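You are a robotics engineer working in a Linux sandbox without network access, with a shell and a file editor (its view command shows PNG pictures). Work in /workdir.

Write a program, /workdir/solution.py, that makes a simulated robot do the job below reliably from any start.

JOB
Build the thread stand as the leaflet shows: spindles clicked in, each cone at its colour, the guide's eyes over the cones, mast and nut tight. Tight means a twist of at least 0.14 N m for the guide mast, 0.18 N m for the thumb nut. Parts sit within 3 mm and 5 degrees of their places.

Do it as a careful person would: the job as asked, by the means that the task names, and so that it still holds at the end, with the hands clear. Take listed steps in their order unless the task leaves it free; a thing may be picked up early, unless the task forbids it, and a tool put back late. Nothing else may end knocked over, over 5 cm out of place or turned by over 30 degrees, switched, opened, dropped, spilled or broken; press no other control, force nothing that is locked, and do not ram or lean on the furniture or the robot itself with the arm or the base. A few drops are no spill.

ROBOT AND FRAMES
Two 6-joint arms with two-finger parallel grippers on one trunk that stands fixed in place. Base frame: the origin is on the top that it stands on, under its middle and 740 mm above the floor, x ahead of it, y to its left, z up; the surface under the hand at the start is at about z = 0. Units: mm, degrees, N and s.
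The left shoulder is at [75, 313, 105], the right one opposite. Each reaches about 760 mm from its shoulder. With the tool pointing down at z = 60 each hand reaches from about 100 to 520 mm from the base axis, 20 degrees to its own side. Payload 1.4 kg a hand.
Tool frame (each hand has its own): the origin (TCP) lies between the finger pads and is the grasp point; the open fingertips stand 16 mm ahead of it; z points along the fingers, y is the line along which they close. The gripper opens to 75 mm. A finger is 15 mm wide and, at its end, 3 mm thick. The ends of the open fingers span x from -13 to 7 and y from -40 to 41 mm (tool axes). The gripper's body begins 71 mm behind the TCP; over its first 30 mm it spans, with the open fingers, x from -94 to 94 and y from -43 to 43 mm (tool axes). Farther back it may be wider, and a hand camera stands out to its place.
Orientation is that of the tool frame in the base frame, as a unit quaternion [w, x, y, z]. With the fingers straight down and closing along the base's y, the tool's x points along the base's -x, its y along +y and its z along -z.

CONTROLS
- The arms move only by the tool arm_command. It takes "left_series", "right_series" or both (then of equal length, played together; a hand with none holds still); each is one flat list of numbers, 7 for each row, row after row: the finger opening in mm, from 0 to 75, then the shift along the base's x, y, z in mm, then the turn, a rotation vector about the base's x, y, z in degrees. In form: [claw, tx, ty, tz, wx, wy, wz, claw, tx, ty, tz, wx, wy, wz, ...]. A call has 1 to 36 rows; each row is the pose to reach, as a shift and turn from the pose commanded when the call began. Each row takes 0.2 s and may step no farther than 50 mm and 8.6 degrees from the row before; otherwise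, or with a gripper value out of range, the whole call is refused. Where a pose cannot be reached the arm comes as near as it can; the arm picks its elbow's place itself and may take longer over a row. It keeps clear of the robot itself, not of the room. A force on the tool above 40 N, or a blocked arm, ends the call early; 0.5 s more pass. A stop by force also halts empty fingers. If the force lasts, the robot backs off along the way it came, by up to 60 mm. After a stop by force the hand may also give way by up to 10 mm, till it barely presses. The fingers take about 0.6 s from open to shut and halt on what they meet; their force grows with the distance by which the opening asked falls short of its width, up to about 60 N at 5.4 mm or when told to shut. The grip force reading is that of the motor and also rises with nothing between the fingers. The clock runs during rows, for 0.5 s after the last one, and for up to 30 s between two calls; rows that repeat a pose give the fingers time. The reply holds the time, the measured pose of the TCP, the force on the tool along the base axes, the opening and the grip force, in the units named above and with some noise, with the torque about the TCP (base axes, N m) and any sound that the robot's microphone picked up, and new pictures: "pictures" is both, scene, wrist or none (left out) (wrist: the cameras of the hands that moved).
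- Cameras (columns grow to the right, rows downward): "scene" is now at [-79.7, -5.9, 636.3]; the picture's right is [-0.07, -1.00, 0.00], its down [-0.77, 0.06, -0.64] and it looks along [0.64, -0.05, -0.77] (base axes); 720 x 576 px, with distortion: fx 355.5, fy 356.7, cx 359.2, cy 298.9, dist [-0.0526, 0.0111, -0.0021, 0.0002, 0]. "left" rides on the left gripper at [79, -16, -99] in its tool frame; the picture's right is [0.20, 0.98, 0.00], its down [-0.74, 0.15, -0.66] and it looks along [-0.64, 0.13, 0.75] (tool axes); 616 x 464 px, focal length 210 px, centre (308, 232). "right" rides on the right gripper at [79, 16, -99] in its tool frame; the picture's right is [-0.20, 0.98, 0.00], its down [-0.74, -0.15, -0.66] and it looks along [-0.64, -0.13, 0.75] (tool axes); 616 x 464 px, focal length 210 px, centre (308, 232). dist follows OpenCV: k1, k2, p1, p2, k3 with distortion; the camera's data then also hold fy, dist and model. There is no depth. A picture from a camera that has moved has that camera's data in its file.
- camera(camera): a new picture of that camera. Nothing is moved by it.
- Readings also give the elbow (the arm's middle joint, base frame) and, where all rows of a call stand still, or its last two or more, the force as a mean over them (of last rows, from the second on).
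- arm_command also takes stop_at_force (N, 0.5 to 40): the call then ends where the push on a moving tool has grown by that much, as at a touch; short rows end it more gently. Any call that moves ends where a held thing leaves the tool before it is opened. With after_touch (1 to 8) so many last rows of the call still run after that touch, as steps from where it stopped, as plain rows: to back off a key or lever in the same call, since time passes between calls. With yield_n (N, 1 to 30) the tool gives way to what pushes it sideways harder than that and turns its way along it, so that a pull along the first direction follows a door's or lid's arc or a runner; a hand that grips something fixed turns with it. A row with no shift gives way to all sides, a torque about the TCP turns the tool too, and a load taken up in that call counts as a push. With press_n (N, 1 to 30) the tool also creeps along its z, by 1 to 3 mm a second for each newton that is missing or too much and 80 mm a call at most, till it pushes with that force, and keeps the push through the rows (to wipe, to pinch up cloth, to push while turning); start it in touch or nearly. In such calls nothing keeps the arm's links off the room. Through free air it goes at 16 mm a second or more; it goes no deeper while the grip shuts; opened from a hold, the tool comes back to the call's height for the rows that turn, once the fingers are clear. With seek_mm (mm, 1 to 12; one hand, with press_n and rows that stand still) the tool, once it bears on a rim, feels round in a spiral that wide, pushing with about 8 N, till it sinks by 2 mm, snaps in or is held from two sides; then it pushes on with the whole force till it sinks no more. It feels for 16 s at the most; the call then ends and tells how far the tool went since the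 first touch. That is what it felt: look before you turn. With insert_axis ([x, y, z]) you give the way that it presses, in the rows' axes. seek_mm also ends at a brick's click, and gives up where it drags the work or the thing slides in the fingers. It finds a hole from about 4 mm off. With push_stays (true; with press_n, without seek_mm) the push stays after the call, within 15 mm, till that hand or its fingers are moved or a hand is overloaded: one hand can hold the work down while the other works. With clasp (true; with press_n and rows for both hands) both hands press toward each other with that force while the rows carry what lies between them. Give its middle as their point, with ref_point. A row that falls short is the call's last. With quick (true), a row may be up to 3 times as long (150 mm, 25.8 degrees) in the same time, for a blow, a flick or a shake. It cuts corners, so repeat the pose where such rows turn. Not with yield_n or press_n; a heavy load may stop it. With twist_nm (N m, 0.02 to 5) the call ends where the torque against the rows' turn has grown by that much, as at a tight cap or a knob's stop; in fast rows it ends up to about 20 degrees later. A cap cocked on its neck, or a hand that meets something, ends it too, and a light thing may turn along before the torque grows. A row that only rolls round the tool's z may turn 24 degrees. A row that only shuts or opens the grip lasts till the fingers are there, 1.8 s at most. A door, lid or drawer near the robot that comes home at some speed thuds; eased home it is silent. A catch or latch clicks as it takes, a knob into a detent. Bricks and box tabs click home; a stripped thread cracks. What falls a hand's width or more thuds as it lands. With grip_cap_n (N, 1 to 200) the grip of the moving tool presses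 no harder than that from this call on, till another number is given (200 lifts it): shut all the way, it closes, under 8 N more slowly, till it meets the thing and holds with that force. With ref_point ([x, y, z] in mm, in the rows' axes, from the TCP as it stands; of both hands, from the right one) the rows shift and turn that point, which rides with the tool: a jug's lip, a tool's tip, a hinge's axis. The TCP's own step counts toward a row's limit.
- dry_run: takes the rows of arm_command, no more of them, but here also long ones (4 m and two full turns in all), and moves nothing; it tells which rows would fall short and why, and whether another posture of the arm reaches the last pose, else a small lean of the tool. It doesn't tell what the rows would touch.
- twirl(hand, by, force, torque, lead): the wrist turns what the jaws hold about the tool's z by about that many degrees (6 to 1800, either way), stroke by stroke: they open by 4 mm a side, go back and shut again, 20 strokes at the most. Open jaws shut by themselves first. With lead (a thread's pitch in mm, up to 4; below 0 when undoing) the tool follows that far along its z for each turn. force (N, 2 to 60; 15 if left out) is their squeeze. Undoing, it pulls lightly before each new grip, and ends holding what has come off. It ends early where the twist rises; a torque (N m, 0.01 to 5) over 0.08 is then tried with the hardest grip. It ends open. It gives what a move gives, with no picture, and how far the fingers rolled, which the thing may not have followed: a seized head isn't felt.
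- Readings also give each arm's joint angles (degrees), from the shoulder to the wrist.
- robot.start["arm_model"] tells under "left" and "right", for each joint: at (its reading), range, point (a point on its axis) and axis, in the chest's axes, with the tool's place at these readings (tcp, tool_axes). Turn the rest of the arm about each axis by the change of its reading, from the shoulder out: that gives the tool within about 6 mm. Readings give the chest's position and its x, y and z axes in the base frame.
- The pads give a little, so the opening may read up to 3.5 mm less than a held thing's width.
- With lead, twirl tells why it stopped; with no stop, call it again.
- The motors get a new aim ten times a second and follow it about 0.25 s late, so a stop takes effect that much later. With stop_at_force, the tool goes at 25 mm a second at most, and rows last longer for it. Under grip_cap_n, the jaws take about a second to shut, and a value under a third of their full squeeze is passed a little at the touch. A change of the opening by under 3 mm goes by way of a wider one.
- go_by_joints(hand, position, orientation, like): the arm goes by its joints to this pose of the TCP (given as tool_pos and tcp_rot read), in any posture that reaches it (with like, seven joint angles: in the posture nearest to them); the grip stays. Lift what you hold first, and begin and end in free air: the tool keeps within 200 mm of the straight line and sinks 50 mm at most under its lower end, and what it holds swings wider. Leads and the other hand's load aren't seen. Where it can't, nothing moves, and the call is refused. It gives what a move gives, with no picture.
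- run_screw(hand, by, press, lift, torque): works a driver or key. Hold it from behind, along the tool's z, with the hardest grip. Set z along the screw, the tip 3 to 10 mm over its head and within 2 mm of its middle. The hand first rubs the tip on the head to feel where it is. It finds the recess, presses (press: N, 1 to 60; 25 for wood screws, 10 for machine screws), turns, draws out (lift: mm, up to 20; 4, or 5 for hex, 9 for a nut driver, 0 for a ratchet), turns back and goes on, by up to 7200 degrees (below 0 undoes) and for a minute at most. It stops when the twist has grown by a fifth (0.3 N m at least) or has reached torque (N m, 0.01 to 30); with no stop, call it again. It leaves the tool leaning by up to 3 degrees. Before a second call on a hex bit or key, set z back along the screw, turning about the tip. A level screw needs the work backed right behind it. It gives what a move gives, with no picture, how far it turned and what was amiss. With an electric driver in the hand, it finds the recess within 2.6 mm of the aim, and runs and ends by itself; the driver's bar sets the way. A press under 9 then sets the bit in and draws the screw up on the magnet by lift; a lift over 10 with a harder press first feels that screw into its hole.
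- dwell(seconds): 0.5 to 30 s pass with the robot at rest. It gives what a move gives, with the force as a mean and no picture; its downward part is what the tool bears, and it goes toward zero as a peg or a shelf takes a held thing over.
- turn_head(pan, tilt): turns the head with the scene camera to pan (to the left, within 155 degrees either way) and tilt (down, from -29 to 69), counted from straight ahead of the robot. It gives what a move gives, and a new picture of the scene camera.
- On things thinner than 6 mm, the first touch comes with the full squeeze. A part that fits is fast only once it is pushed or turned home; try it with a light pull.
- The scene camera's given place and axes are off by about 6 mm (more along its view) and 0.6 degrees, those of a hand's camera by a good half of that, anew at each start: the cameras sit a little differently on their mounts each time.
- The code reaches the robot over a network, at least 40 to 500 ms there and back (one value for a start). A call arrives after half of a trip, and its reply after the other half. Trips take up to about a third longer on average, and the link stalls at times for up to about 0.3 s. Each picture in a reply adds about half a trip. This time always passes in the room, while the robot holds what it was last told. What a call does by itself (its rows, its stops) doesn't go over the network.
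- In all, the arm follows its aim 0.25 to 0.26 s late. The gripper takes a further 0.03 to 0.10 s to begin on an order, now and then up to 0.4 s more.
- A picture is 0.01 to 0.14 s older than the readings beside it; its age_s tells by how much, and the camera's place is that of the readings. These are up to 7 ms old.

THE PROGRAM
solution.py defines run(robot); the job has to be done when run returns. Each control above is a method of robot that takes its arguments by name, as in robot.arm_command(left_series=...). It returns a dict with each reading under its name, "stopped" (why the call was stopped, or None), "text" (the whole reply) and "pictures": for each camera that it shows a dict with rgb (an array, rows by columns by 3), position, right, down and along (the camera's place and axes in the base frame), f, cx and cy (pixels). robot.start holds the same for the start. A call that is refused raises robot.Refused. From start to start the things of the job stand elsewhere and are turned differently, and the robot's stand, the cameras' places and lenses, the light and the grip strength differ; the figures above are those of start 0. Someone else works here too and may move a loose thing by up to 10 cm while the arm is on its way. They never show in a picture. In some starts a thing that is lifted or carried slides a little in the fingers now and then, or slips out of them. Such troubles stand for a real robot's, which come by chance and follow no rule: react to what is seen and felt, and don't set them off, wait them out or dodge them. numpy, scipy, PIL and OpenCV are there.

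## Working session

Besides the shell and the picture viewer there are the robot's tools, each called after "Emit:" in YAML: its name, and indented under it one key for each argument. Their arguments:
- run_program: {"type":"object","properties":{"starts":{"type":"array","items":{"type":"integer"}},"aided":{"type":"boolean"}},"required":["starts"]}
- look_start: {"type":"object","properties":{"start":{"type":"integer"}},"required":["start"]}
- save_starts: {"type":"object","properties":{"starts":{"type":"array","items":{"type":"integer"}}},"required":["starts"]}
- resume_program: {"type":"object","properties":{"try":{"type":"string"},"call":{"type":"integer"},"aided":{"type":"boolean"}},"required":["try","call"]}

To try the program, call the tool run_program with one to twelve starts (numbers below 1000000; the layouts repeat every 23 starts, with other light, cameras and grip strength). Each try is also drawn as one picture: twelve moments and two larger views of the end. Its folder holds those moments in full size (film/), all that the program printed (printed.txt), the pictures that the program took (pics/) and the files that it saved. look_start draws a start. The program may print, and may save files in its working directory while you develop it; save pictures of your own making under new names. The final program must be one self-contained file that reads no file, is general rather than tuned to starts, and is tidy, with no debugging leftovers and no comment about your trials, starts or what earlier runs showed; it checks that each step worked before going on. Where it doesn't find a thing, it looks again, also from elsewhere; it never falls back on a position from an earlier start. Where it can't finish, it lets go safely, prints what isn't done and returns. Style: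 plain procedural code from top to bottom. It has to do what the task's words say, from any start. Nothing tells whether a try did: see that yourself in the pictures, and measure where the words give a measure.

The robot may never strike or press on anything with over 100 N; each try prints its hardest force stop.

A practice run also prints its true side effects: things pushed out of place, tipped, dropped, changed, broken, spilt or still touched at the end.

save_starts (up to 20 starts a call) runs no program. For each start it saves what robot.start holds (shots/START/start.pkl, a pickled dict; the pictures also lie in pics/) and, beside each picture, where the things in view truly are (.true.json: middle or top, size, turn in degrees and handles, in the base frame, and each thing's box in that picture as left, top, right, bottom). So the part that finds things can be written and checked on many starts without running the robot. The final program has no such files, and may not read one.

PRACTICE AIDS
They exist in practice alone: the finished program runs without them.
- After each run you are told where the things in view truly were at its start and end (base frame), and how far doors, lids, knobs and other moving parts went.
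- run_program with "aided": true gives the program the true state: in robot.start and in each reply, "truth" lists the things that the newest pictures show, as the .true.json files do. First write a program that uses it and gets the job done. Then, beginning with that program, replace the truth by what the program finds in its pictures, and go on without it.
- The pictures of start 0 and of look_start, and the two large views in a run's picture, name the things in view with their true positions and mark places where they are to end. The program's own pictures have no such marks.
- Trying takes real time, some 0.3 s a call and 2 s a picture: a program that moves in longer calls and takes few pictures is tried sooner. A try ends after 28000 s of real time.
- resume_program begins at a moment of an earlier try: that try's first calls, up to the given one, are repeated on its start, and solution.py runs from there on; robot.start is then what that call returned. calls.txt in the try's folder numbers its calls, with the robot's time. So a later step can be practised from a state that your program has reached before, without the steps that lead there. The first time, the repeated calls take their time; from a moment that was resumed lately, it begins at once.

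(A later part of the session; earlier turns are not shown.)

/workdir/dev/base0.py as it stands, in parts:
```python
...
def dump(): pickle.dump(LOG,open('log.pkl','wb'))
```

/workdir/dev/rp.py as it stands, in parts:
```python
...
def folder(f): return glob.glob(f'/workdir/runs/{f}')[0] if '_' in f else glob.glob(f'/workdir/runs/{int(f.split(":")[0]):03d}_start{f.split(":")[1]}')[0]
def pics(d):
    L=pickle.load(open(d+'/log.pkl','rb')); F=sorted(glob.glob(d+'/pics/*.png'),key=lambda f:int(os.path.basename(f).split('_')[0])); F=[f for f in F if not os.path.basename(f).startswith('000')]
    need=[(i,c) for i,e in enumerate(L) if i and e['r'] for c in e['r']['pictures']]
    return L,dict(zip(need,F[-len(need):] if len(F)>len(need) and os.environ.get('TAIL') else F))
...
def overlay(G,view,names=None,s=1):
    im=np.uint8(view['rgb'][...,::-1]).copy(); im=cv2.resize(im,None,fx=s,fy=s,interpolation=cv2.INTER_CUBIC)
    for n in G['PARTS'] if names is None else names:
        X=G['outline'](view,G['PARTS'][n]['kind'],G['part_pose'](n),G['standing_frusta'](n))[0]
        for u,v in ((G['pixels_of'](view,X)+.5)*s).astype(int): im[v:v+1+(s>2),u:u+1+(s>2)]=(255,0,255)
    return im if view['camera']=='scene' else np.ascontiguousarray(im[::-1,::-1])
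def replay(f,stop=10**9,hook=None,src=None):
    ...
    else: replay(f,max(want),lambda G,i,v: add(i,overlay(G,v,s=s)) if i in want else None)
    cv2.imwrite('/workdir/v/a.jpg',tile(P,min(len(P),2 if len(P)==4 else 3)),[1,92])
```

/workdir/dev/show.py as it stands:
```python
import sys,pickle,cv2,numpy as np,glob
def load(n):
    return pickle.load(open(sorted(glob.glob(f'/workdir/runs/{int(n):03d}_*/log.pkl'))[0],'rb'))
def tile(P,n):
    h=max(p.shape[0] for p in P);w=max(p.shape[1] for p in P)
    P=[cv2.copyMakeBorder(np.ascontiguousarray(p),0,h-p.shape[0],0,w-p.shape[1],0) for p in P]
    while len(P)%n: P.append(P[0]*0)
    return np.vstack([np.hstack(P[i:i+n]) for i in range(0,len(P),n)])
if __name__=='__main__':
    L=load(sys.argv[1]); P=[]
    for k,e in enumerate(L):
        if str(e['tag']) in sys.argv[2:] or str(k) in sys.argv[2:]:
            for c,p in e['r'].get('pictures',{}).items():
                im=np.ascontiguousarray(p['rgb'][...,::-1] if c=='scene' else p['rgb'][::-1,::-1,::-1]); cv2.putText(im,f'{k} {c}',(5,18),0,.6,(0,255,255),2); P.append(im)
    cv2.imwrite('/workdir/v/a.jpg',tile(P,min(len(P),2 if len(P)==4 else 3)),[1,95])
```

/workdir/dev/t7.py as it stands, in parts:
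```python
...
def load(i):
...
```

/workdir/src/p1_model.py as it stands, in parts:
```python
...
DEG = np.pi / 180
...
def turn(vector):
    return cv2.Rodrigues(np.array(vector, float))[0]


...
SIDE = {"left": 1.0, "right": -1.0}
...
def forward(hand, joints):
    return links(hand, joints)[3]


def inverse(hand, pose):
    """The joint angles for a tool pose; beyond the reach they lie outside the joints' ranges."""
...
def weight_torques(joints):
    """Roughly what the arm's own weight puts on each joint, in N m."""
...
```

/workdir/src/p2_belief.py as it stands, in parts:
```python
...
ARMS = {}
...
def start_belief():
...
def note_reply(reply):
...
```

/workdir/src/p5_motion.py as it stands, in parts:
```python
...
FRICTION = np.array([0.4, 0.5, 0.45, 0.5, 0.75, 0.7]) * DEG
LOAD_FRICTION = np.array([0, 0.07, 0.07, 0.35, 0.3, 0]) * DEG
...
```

```bash
cd /workdir/dev; cat > crop.py <<'E'
"""crop.py mode scale x0 y0 x1 y1 cols RUN:START:i,j,k ... (fractions of the upright picture)"""
import sys,cv2,numpy as np
import rp
from show import tile
mode=sys.argv[1]; s=float(sys.argv[2]); x0,y0,x1,y1=map(float,sys.argv[3:7]); P=[]
def add(t,im):
    h,w=im.shape[:2]; im=np.ascontiguousarray(im[int(h*y0):int(h*y1),int(w*x0):int(w*x1)]); cv2.putText(im,t,(5,18),0,.6,(0,255,255),2); P.append(im)
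for a in sys.argv[8:]:
    f,want=a.rsplit(':',1); want=list(map(int,want.split(',')))
    if mode=='raw':
        L,F=rp.pics(rp.folder(f))
        for w in want:
            (i,c),p=max(((k,p) for k,p in F.items() if k[0]<=w),key=lambda x:x[0]); im=cv2.resize(cv2.imread(p),None,fx=s,fy=s,interpolation=cv2.INTER_CUBIC); add(f'{f}:{i}',im if c=='scene' else im[::-1,::-1])
    else: rp.replay(f,max(want),lambda G,i,v: add(f'{f}:{i}',rp.overlay(G,v,s=s)) if i in want else None)
cv2.imwrite('/workdir/v/a.jpg',tile(P,int(sys.argv[7])),[1,92])
E
python3 crop.py raw 3 .43 .38 .6 .85 6 17:65:411,414,416,419,423,432 17:59:627,630,664,667 17:58:66,69; grep -h -A12 '"spindle holder"' ../shots/*/pics/*scene*.true.json | head -30 | tr -d ' \n' | cut -c1-600
```

```text
(no output)
```

View /workdir/v/a.jpg

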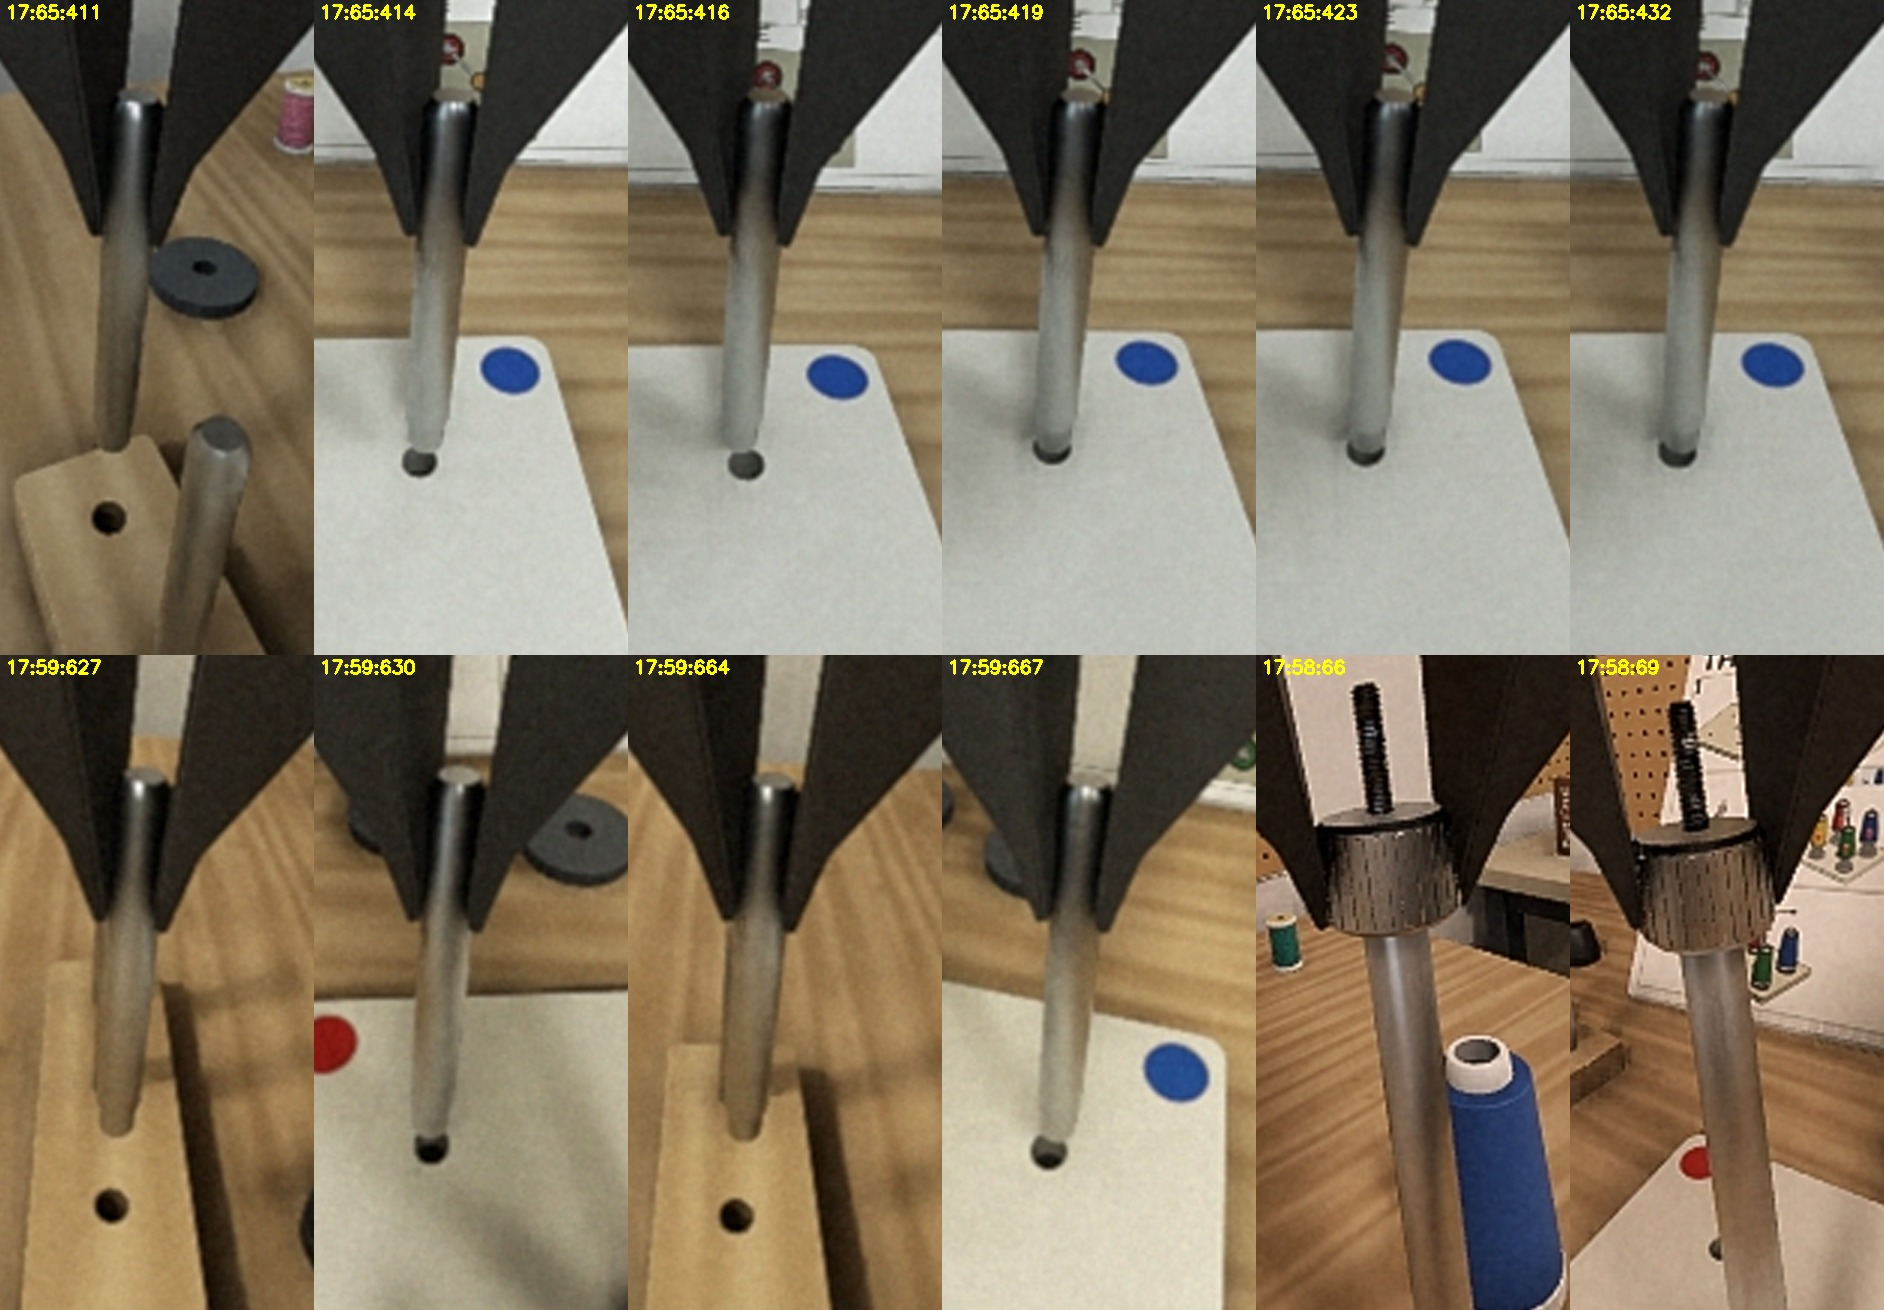

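```bash
cd /workdir; grep -l "spindle holder" -r shots runs start0 --include=*.json | head -3; python3 - <<'E'
import json,glob
seen=set()
for f in glob.glob('/workdir/shots/*/pics/*.true.json')+glob.glob('/workdir/shots/*/*.true.json'):
    t=json.load(open(f)); t=t if isinstance(t,list) else t.get('things',t)
    for o in t:
        n=o['name'] if isinstance(o,dict) else o
        if n not in seen: seen.add(n); print(str(o)[:230])
E
cd dev; python3 crop.py raw 5 .42 .42 1 1 2 17:54:613,593; cp ../v/a.jpg ../v/b.jpg;  python3 crop.py raw 1.3 0 0 1 1 3 17:59:8 17:47:860 17:63:685
```

```text
{'name': 'felt pad', 'centre': [382.0, 272.0, 5.0], 'size': [56.0, 53.0, 10.0], 'yaw': 51.0, 'tilt': 0, 'foot_top_z': [0.0, 10.0], 'box': [233, 269, 258, 290]}
{'name': 'cone adapter', 'centre': [488.0, 552.0, 17.0], 'size': [35.0, 35.0, 34.0], 'yaw': -120.0, 'tilt': 0, 'foot_top_z': [0.0, 34.0], 'box': [137, 235, 156, 254]}
{'name': 'red overlock cone', 'centre': [456.0, -178.0, 53.0], 'size': [55.0, 52.0, 105.0], 'yaw': -129.0, 'tilt': 0, 'foot_top_z': [0.0, 105.0], 'box': [419, 222, 443, 265]}
{'name': 'blue overlock cone', 'centre': [455.0, -323.0, 53.0], 'size': [55.0, 52.0, 105.0], 'yaw': 116.0, 'tilt': 0, 'foot_top_z': [0.0, 105.0], 'box': [475, 224, 508, 266]}
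{'name': 'yellow overlock cone', 'centre': [351.0, -428.0, 53.0], 'size': [55.0, 52.0, 105.0], 'yaw': -73.0, 'tilt': 0, 'foot_top_z': [0.0, 105.0], 'box': [528, 269, 545, 300]}
{'name': 'green overlock cone', 'centre': [548.0, -100.0, 53.0], 'size': [55.0, 52.0, 105.0], 'yaw': -26.0, 'tilt': 0, 'foot_top_z': [0.0, 105.0], 'box': [386, 196, 408, 238]}
{'name': 'thread guide', 'centre': [263.0, -187.0, 8.0], 'size': [126.0, 126.0, 16.0], 'yaw': -82.0, 'tilt': 0, 'foot_top_z': [0.0, 16.0], 'box': [410, 295, 482, 353]}
{'name': 'spindle', 'centre': [492.0, 391.0, 62.0], 'size': [12.0, 12.0, 106.0], 'yaw': -85.0, 'tilt': 0, 'foot_top_z': [9.0, 115.0], 'box': [188, 212, 209, 243]}
{'name': 'guide mast', 'centre': [198.0, -93.0, 96.0], 'size': [34.0, 34.0, 191.0], 'yaw': 82.0, 'tilt': 0, 'foot_top_z': [0.0, 191.0], 'box': [500, 344, 564, 408]}
```

View /workdir/v/b.jpg

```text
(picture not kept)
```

View /workdir/v/a.jpg

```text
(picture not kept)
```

```bash
cd /workdir/dev; cat > nu.py <<'E'
from lib import *
D=[]
for d in sorted(glob.glob('/workdir/runs/017_*')):
    L=pickle.load(open(d+'/log.pkl','rb')); start_belief(); seg=0
    for i,e in enumerate(L):
        if not e['r']: continue
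        before={h:ARMS[h]['joints'] for h in SIDE}; note_reply(e['r']); who=e.get('who',[])
        if 'travel' in who: seg+=1
        if e['name']=='arm_command' and 'follow' in who and ('nudge' in who or ('shift' in who and 'grasp' in who)) and 'slide_on' not in who and not e['r']['stopped']:
            h='left' if 'left_series' in e['args'] else 'right'; S=np.reshape(e['args'][h+'_series'],(-1,7)); p,R=forward(h,e['cmd'][h])
            lead=inverse(h,(p-S[-1,1:4]+S[-2,1:4],turn(S[-2,4:]*DEG)@turn(S[-1,4:]*DEG).T@R)); rest=e['cmd'][h]
            way=np.sign(lead-rest)*(abs(lead-rest)>.2*DEG); q=ARMS[h]['joints']
            D.append((d[-2:],h,seg,i,way,(lead-q)/DEG,(q-before[h])/DEG,(FRICTION+LOAD_FRICTION*abs(weight_torques(q)))/DEG,'nudge' in who,weight_torques(q),(rest-q)/DEG))
pickle.dump(D,open('/tmp/nu.pkl','wb'))
for x in D:
    if x[0]=='58' and 168<x[3]<176: print(x[3],x[4],x[5],x[6],x[7])
for s in sorted({x[0] for x in D}):
  for h in SIDE:
    o=''
    for j in range(6):
        X=np.array([(x[4][j],x[5][j],x[7][j]) for x in D if x[0]==s and x[1]==h and x[4][j]*x[6][j]>.08]).reshape(-1,3)
        if len(X)>5 and np.ptp(X[:,0])>0:
            A=np.c_[np.ones(len(X)),X[:,0]*X[:,2]]; c=np.linalg.lstsq(A,X[:,1],rcond=None)[0]; o+=f' | {len(X):2d} e{c[0]:+.2f} f{c[1]:.2f} s{np.std(X[:,1]-A@c):.2f}'
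        else: o+=' |'+' '*22
    if o.strip(' |'): print(s,h[0],o)
E
python3 nu.py
```

```text
169 [-1.  1.  1. -1. -1.  1.] [-0.72  1.35  0.64 -0.79 -0.99  0.2 ] [ -0.12  -1.26  13.8  -11.7   -0.11   1.34] [0.4  1.41 0.92 1.03 0.77 0.7 ]
171 [-0. -0.  1. -1.  1.  1.] [-0.19 -0.34  1.44 -1.27  0.47  0.36] [ 0.01 -0.13  0.47 -0.58  1.01  0.35] [0.4  1.41 0.92 1.03 0.77 0.7 ]
172 [0. 0. 1. 1. 0. 1.] [-0.12 -0.18  0.27  1.22 -0.13  0.3 ] [-0.02  0.05  1.1   0.35 -0.04  0.26] [0.4  1.4  0.92 1.02 0.77 0.7 ]
173 [ 0. -0. -1.  0.  0. -0.] [-0.18 -0.07 -1.4   0.23 -0.22 -0.25] [ 0.04 -0.06 -0.67 -0.2   0.05  0.04] [0.4  1.4  0.92 1.02 0.77 0.7 ]
174 [ 0.  0. -1. -0.  0. -1.] [-0.07 -0.22 -0.09 -0.22 -0.11 -0.56] [-0.06  0.09 -1.35  0.25 -0.07 -0.42] [0.4  1.41 0.92 1.03 0.77 0.7 ]
175 [ 0. -0.  1.  0. -0.  1.] [-0.17 -0.09  0.1   0.08 -0.22  0.63] [ 0.04 -0.04  1.72 -0.05  0.04  0.13] [0.4  1.4  0.92 1.02 0.77 0.7 ]
47 l  |                       |  8 e-0.03 f1.01 s0.27 |                       | 10 e+0.05 f1.25 s0.41 | 11 e+0.00 f1.16 s0.50 | 10 e+0.02 f0.75 s0.16
47 r  |                       | 11 e-0.29 f1.25 s0.23 | 12 e-0.18 f1.05 s0.21 | 11 e-0.26 f1.22 s0.41 |  8 e-0.06 f0.95 s0.18 | 13 e-0.02 f0.79 s0.10
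49 l  |  8 e-0.07 f1.04 s0.08 | 55 e-0.15 f1.03 s0.21 | 43 e-0.19 f0.87 s0.29 | 45 e-0.08 f0.87 s0.31 | 62 e+0.00 f0.91 s0.22 | 74 e-0.01 f1.07 s0.12
49 r  |  6 e-0.15 f1.23 s0.12 | 15 e-0.28 f1.18 s0.15 | 16 e-0.08 f1.03 s0.24 | 25 e-0.25 f1.05 s0.29 | 22 e-0.00 f0.87 s0.16 | 18 e-0.05 f0.89 s0.16
52 l  | 16 e+0.01 f1.06 s0.13 | 60 e-0.07 f0.90 s0.21 | 29 e-0.25 f1.10 s0.14 | 58 e-0.05 f1.22 s0.23 | 47 e-0.03 f1.20 s0.20 | 53 e-0.01 f0.75 s0.15
52 r  |  7 e+0.05 f1.12 s0.07 | 22 e-0.26 f1.23 s0.16 | 19 e-0.09 f1.02 s0.26 | 25 e-0.19 f0.93 s0.31 | 24 e+0.05 f1.09 s0.26 | 24 e+0.05 f0.95 s0.13
53 r  |  6 e+0.10 f0.86 s0.07 | 13 e-0.07 f1.20 s0.14 |                       | 19 e-0.13 f0.94 s0.34 | 15 e-0.05 f0.77 s0.16 | 12 e+0.04 f0.83 s0.18
54 l  |                       | 13 e+0.99 f2.13 s0.79 |  6 e+0.50 f0.67 s0.62 | 17 e+1.40 f2.65 s1.79 | 20 e-0.71 f2.01 s1.01 | 14 e-0.02 f1.27 s0.42
54 r  |                       |                       |                       | 10 e-0.31 f1.09 s0.37 |                       |  7 e-0.03 f0.85 s0.11
55 l  |  9 e-0.00 f1.14 s0.10 | 29 e-0.14 f1.27 s0.20 | 20 e-0.14 f0.88 s0.31 | 38 e-0.12 f0.99 s0.33 | 28 e+0.03 f0.92 s0.22 | 33 e+0.00 f0.79 s0.15
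55 r  |                       | 24 e-0.24 f1.18 s0.23 | 16 e-0.05 f1.17 s0.28 | 38 e-0.16 f1.25 s0.45 | 28 e+0.02 f0.94 s0.22 | 27 e+0.03 f0.81 s0.13
58 l  |  7 e-0.06 f0.89 s0.10 | 25 e-0.08 f0.94 s0.21 | 19 e-0.07 f0.88 s0.37 | 34 e-0.07 f1.20 s0.25 | 29 e-0.04 f1.04 s0.21 | 31 e+0.00 f0.78 s0.12
58 r  |  7 e-0.10 f1.09 s0.12 | 32 e-0.22 f1.16 s0.23 | 31 e-0.25 f1.04 s0.42 | 34 e-0.11 f1.26 s0.41 | 35 e-0.02 f0.86 s0.26 | 39 e-0.05 f0.73 s0.14
59 l  | 28 e+0.00 f0.74 s0.19 | 36 e-0.11 f1.00 s0.21 | 30 e-0.16 f1.09 s0.30 | 47 e-0.04 f1.09 s0.33 | 32 e-0.05 f0.98 s0.17 | 46 e-0.04 f0.71 s0.19
63 l  | 15 e+0.04 f1.06 s0.09 | 42 e-0.16 f1.08 s0.20 | 30 e-0.05 f0.93 s0.15 | 46 e-0.15 f0.95 s0.25 | 44 e+0.09 f1.01 s0.20 | 50 e+0.02 f0.86 s0.13
63 r  |                       | 15 e-0.35 f1.21 s0.28 | 13 e-0.16 f1.06 s0.16 | 20 e-0.22 f1.19 s0.40 | 14 e-0.03 f0.92 s0.26 | 16 e+0.02 f0.84 s0.11
65 l  | 15 e+0.01 f0.77 s0.13 | 51 e-0.19 f1.09 s0.19 | 48 e-0.08 f1.03 s0.28 | 60 e-0.11 f1.06 s0.27 | 48 e+0.02 f1.07 s0.21 | 59 e+0.01 f1.06 s0.13
65 r  |                       | 15 e-0.21 f1.24 s0.33 |  9 e-0.34 f1.22 s0.30 | 14 e-0.31 f0.95 s0.46 | 11 e+0.13 f1.09 s0.17 | 13 e+0.11 f1.06 s0.08
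68 l  | 18 e-0.01 f0.88 s0.08 | 53 e-0.09 f1.06 s0.16 | 40 e-0.08 f0.95 s0.21 | 66 e-0.09 f0.91 s0.26 | 45 e+0.01 f0.94 s0.19 | 60 e-0.01 f0.76 s0.11
68 r  |                       | 13 e-0.17 f1.12 s0.22 | 20 e-0.28 f1.10 s0.36 | 19 e-0.02 f1.25 s0.38 | 17 e-0.05 f1.06 s0.33 | 14 e+0.03 f0.84 s0.20
```

```bash
cd /workdir; ls runs/017_start52 | grep -v state_; ls runs/017_start52/film | head -4; for s in 49 52 55 58 63 65 68; do echo == $s; awk '/PLAN (red|blue|green|yellow|guide)/{on=1; p=$3" "$4" "$6} /PLAN nut/{on=0} on&&/  down/{d=$0; sub(/.*down/,"",d); sub(/\] .*/,"]",d)} on&&/PLACED/{x=$0; sub(/.*True/,"",x); print p, d, "->", x}' runs/017_start$s/dbg.txt; grep height runs/017_start$s/dbg.txt | tail -1; done
```

```text
calls.txt
dbg.txt
film
film.png
log.pkl
pics
printed.txt
solution.py
00_0s.png
01_106s.png
02_297s.png
03_506s.png
== 49
red left 50.00  [-0.25  0.06  0.06] ->  [-0.22  0.96 -1.36] 0.28 -29.41
blue right 50.00  [-0.57  0.27 -0.2 ] ->  [-0.75 -1.46 -1.76] 0.52 -15.01
yellow right 50.00  [-1.   -1.18 -0.27] ->  [-1.81 -0.75  0.13] 0.43 30.70
green right 40.00  [0.05 0.16 0.59] ->  [-0.38 -0.59 -0.07] 0.20 14.93
guide left 40.00  [ 0.75  0.26 -0.12] ->  [0.02 0.07 1.21] 0.44 -0.36
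[1687]   height -0.60 -0.75
== 52
red left 50.00  [-1.17 -0.65  0.17] ->  [-1.2   0.49  0.57] 0.17 -15.35
yellow right 50.00  [ 0.62 -1.18 -0.5 ] ->  [-1.03 -1.16 -0.87] 0.58 -16.31
blue right 50.00  [ 2.13 -0.23  0.08] ->  [ 0.26 -0.49 -0.06] 0.19 -30.82
green right 40.00  [-1.27  0.67  0.38] ->  [-0.88  1.56 -0.3 ] 0.97 16.16
guide right 40.00  [0.41 0.04 0.59] ->  [-0.17  0.53  0.39] 0.11 -1.94
[1129]   height -1.04 -2.05
== 55
blue right 50.00  [-0.31  0.68  0.33] ->  [-0.8  -0.16  0.45] 0.31 -15.40
red left 70.00  [ 1.35 -0.45  0.6 ] ->  [-0.82  0.79  0.07] 0.20 -15.01
green right 40.00  [ 0.82 -0.34  0.09] ->  [0.22 0.23 0.2 ] 1.32 29.35
yellow right 50.00  [ 0.22 -0.57  0.08] ->  [-0.39  0.59  0.76] 0.37 30.07
guide left 40.00  [ 1.59 -0.78  0.48] ->  [-0.02 -0.35  0.43] 0.27 0.77
[979]   height -2.94 0.35
== 58
blue right 50.00  [1.27 0.68 0.65] ->  [-0.08 -0.87  0.38] 0.24 14.84
red right 30.00  [-0.42 -0.8  -0.19] ->  [ 0.22 -0.73  1.23] 1.39 -16.38
green right 40.00  [-0.38  0.52  0.82] ->  [-0.58  0.14 -0.21] 0.67 29.25
yellow right 50.00  [0.76 0.12 0.25] ->  [-1.06  0.08  0.68] 0.49 30.95
guide right 30.00  [ 0.3   2.22 -0.85] ->  [-0.12 -0.22  0.01] 0.93 0.35
[917]   height 0.51 0.34
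== 63
red left 70.00  [ 0.69 -0.35  0.39] ->  [-1.77 -0.19  0.89] 0.33 -14.91
blue right 50.00  [1.39 0.59 0.72] ->  [ 1.24 -0.93 -1.33] 0.34 43.99
yellow right 50.00  [0.26 0.48 0.48] ->  [-0.75 -0.19 -0.91] 0.34 29.79
green right 40.00  [-0.61 -0.39  0.22] ->  [ 0.49 -0.2   0.16] 1.05 29.31
guide left 30.00  [ 1.44 -0.15 -0.48] ->  [ 0.28 -0.47  0.59] 0.94 1.04
[134]   height 0.21 -7.11
== 65
red left 50.00  [-0.64 -0.19  0.24] ->  [-1.58  0.43 -0.54] 0.05 -29.71
yellow right 60.00  [0.99 0.8  1.54] ->  [-1.25  0.05  0.41] 0.42 14.58
blue right 50.00  [-1.21  0.27  0.07] ->  [-0.71 -0.61  0.62] 0.39 -29.03
green right 40.00  [-0.44  0.39  0.41] ->  [-1.46  0.36 -0.11] 0.11 30.14
guide left 30.00  [ 2.12 -0.25  0.46] ->  [0.39 0.18 0.44] 0.77 1.12
[1171]   height 1.06 -0.11
== 68
red left 50.00  [ 0.4   0.81 -0.06] ->  [-0.64  0.87  0.56] 0.39 -13.97
blue right 50.00  [ 0.19  0.72 -0.16] ->  [-0.3  -0.84 -1.34] 0.29 -15.16
yellow right 60.00  [ 0.65 -0.36  0.34] ->  [-1.2  -0.83 -1.42] 0.24 28.89
green right 40.00  [-0.5  -1.14 -0.01] ->  [ 0.26 -0.01 -0.  ] 0.88 29.16
guide left 30.00  [ 1.67 -0.88 -0.43] ->  [ 0.48 -0.17  0.71] 0.07 0.86
[3612]   height -3.31 0.36
```

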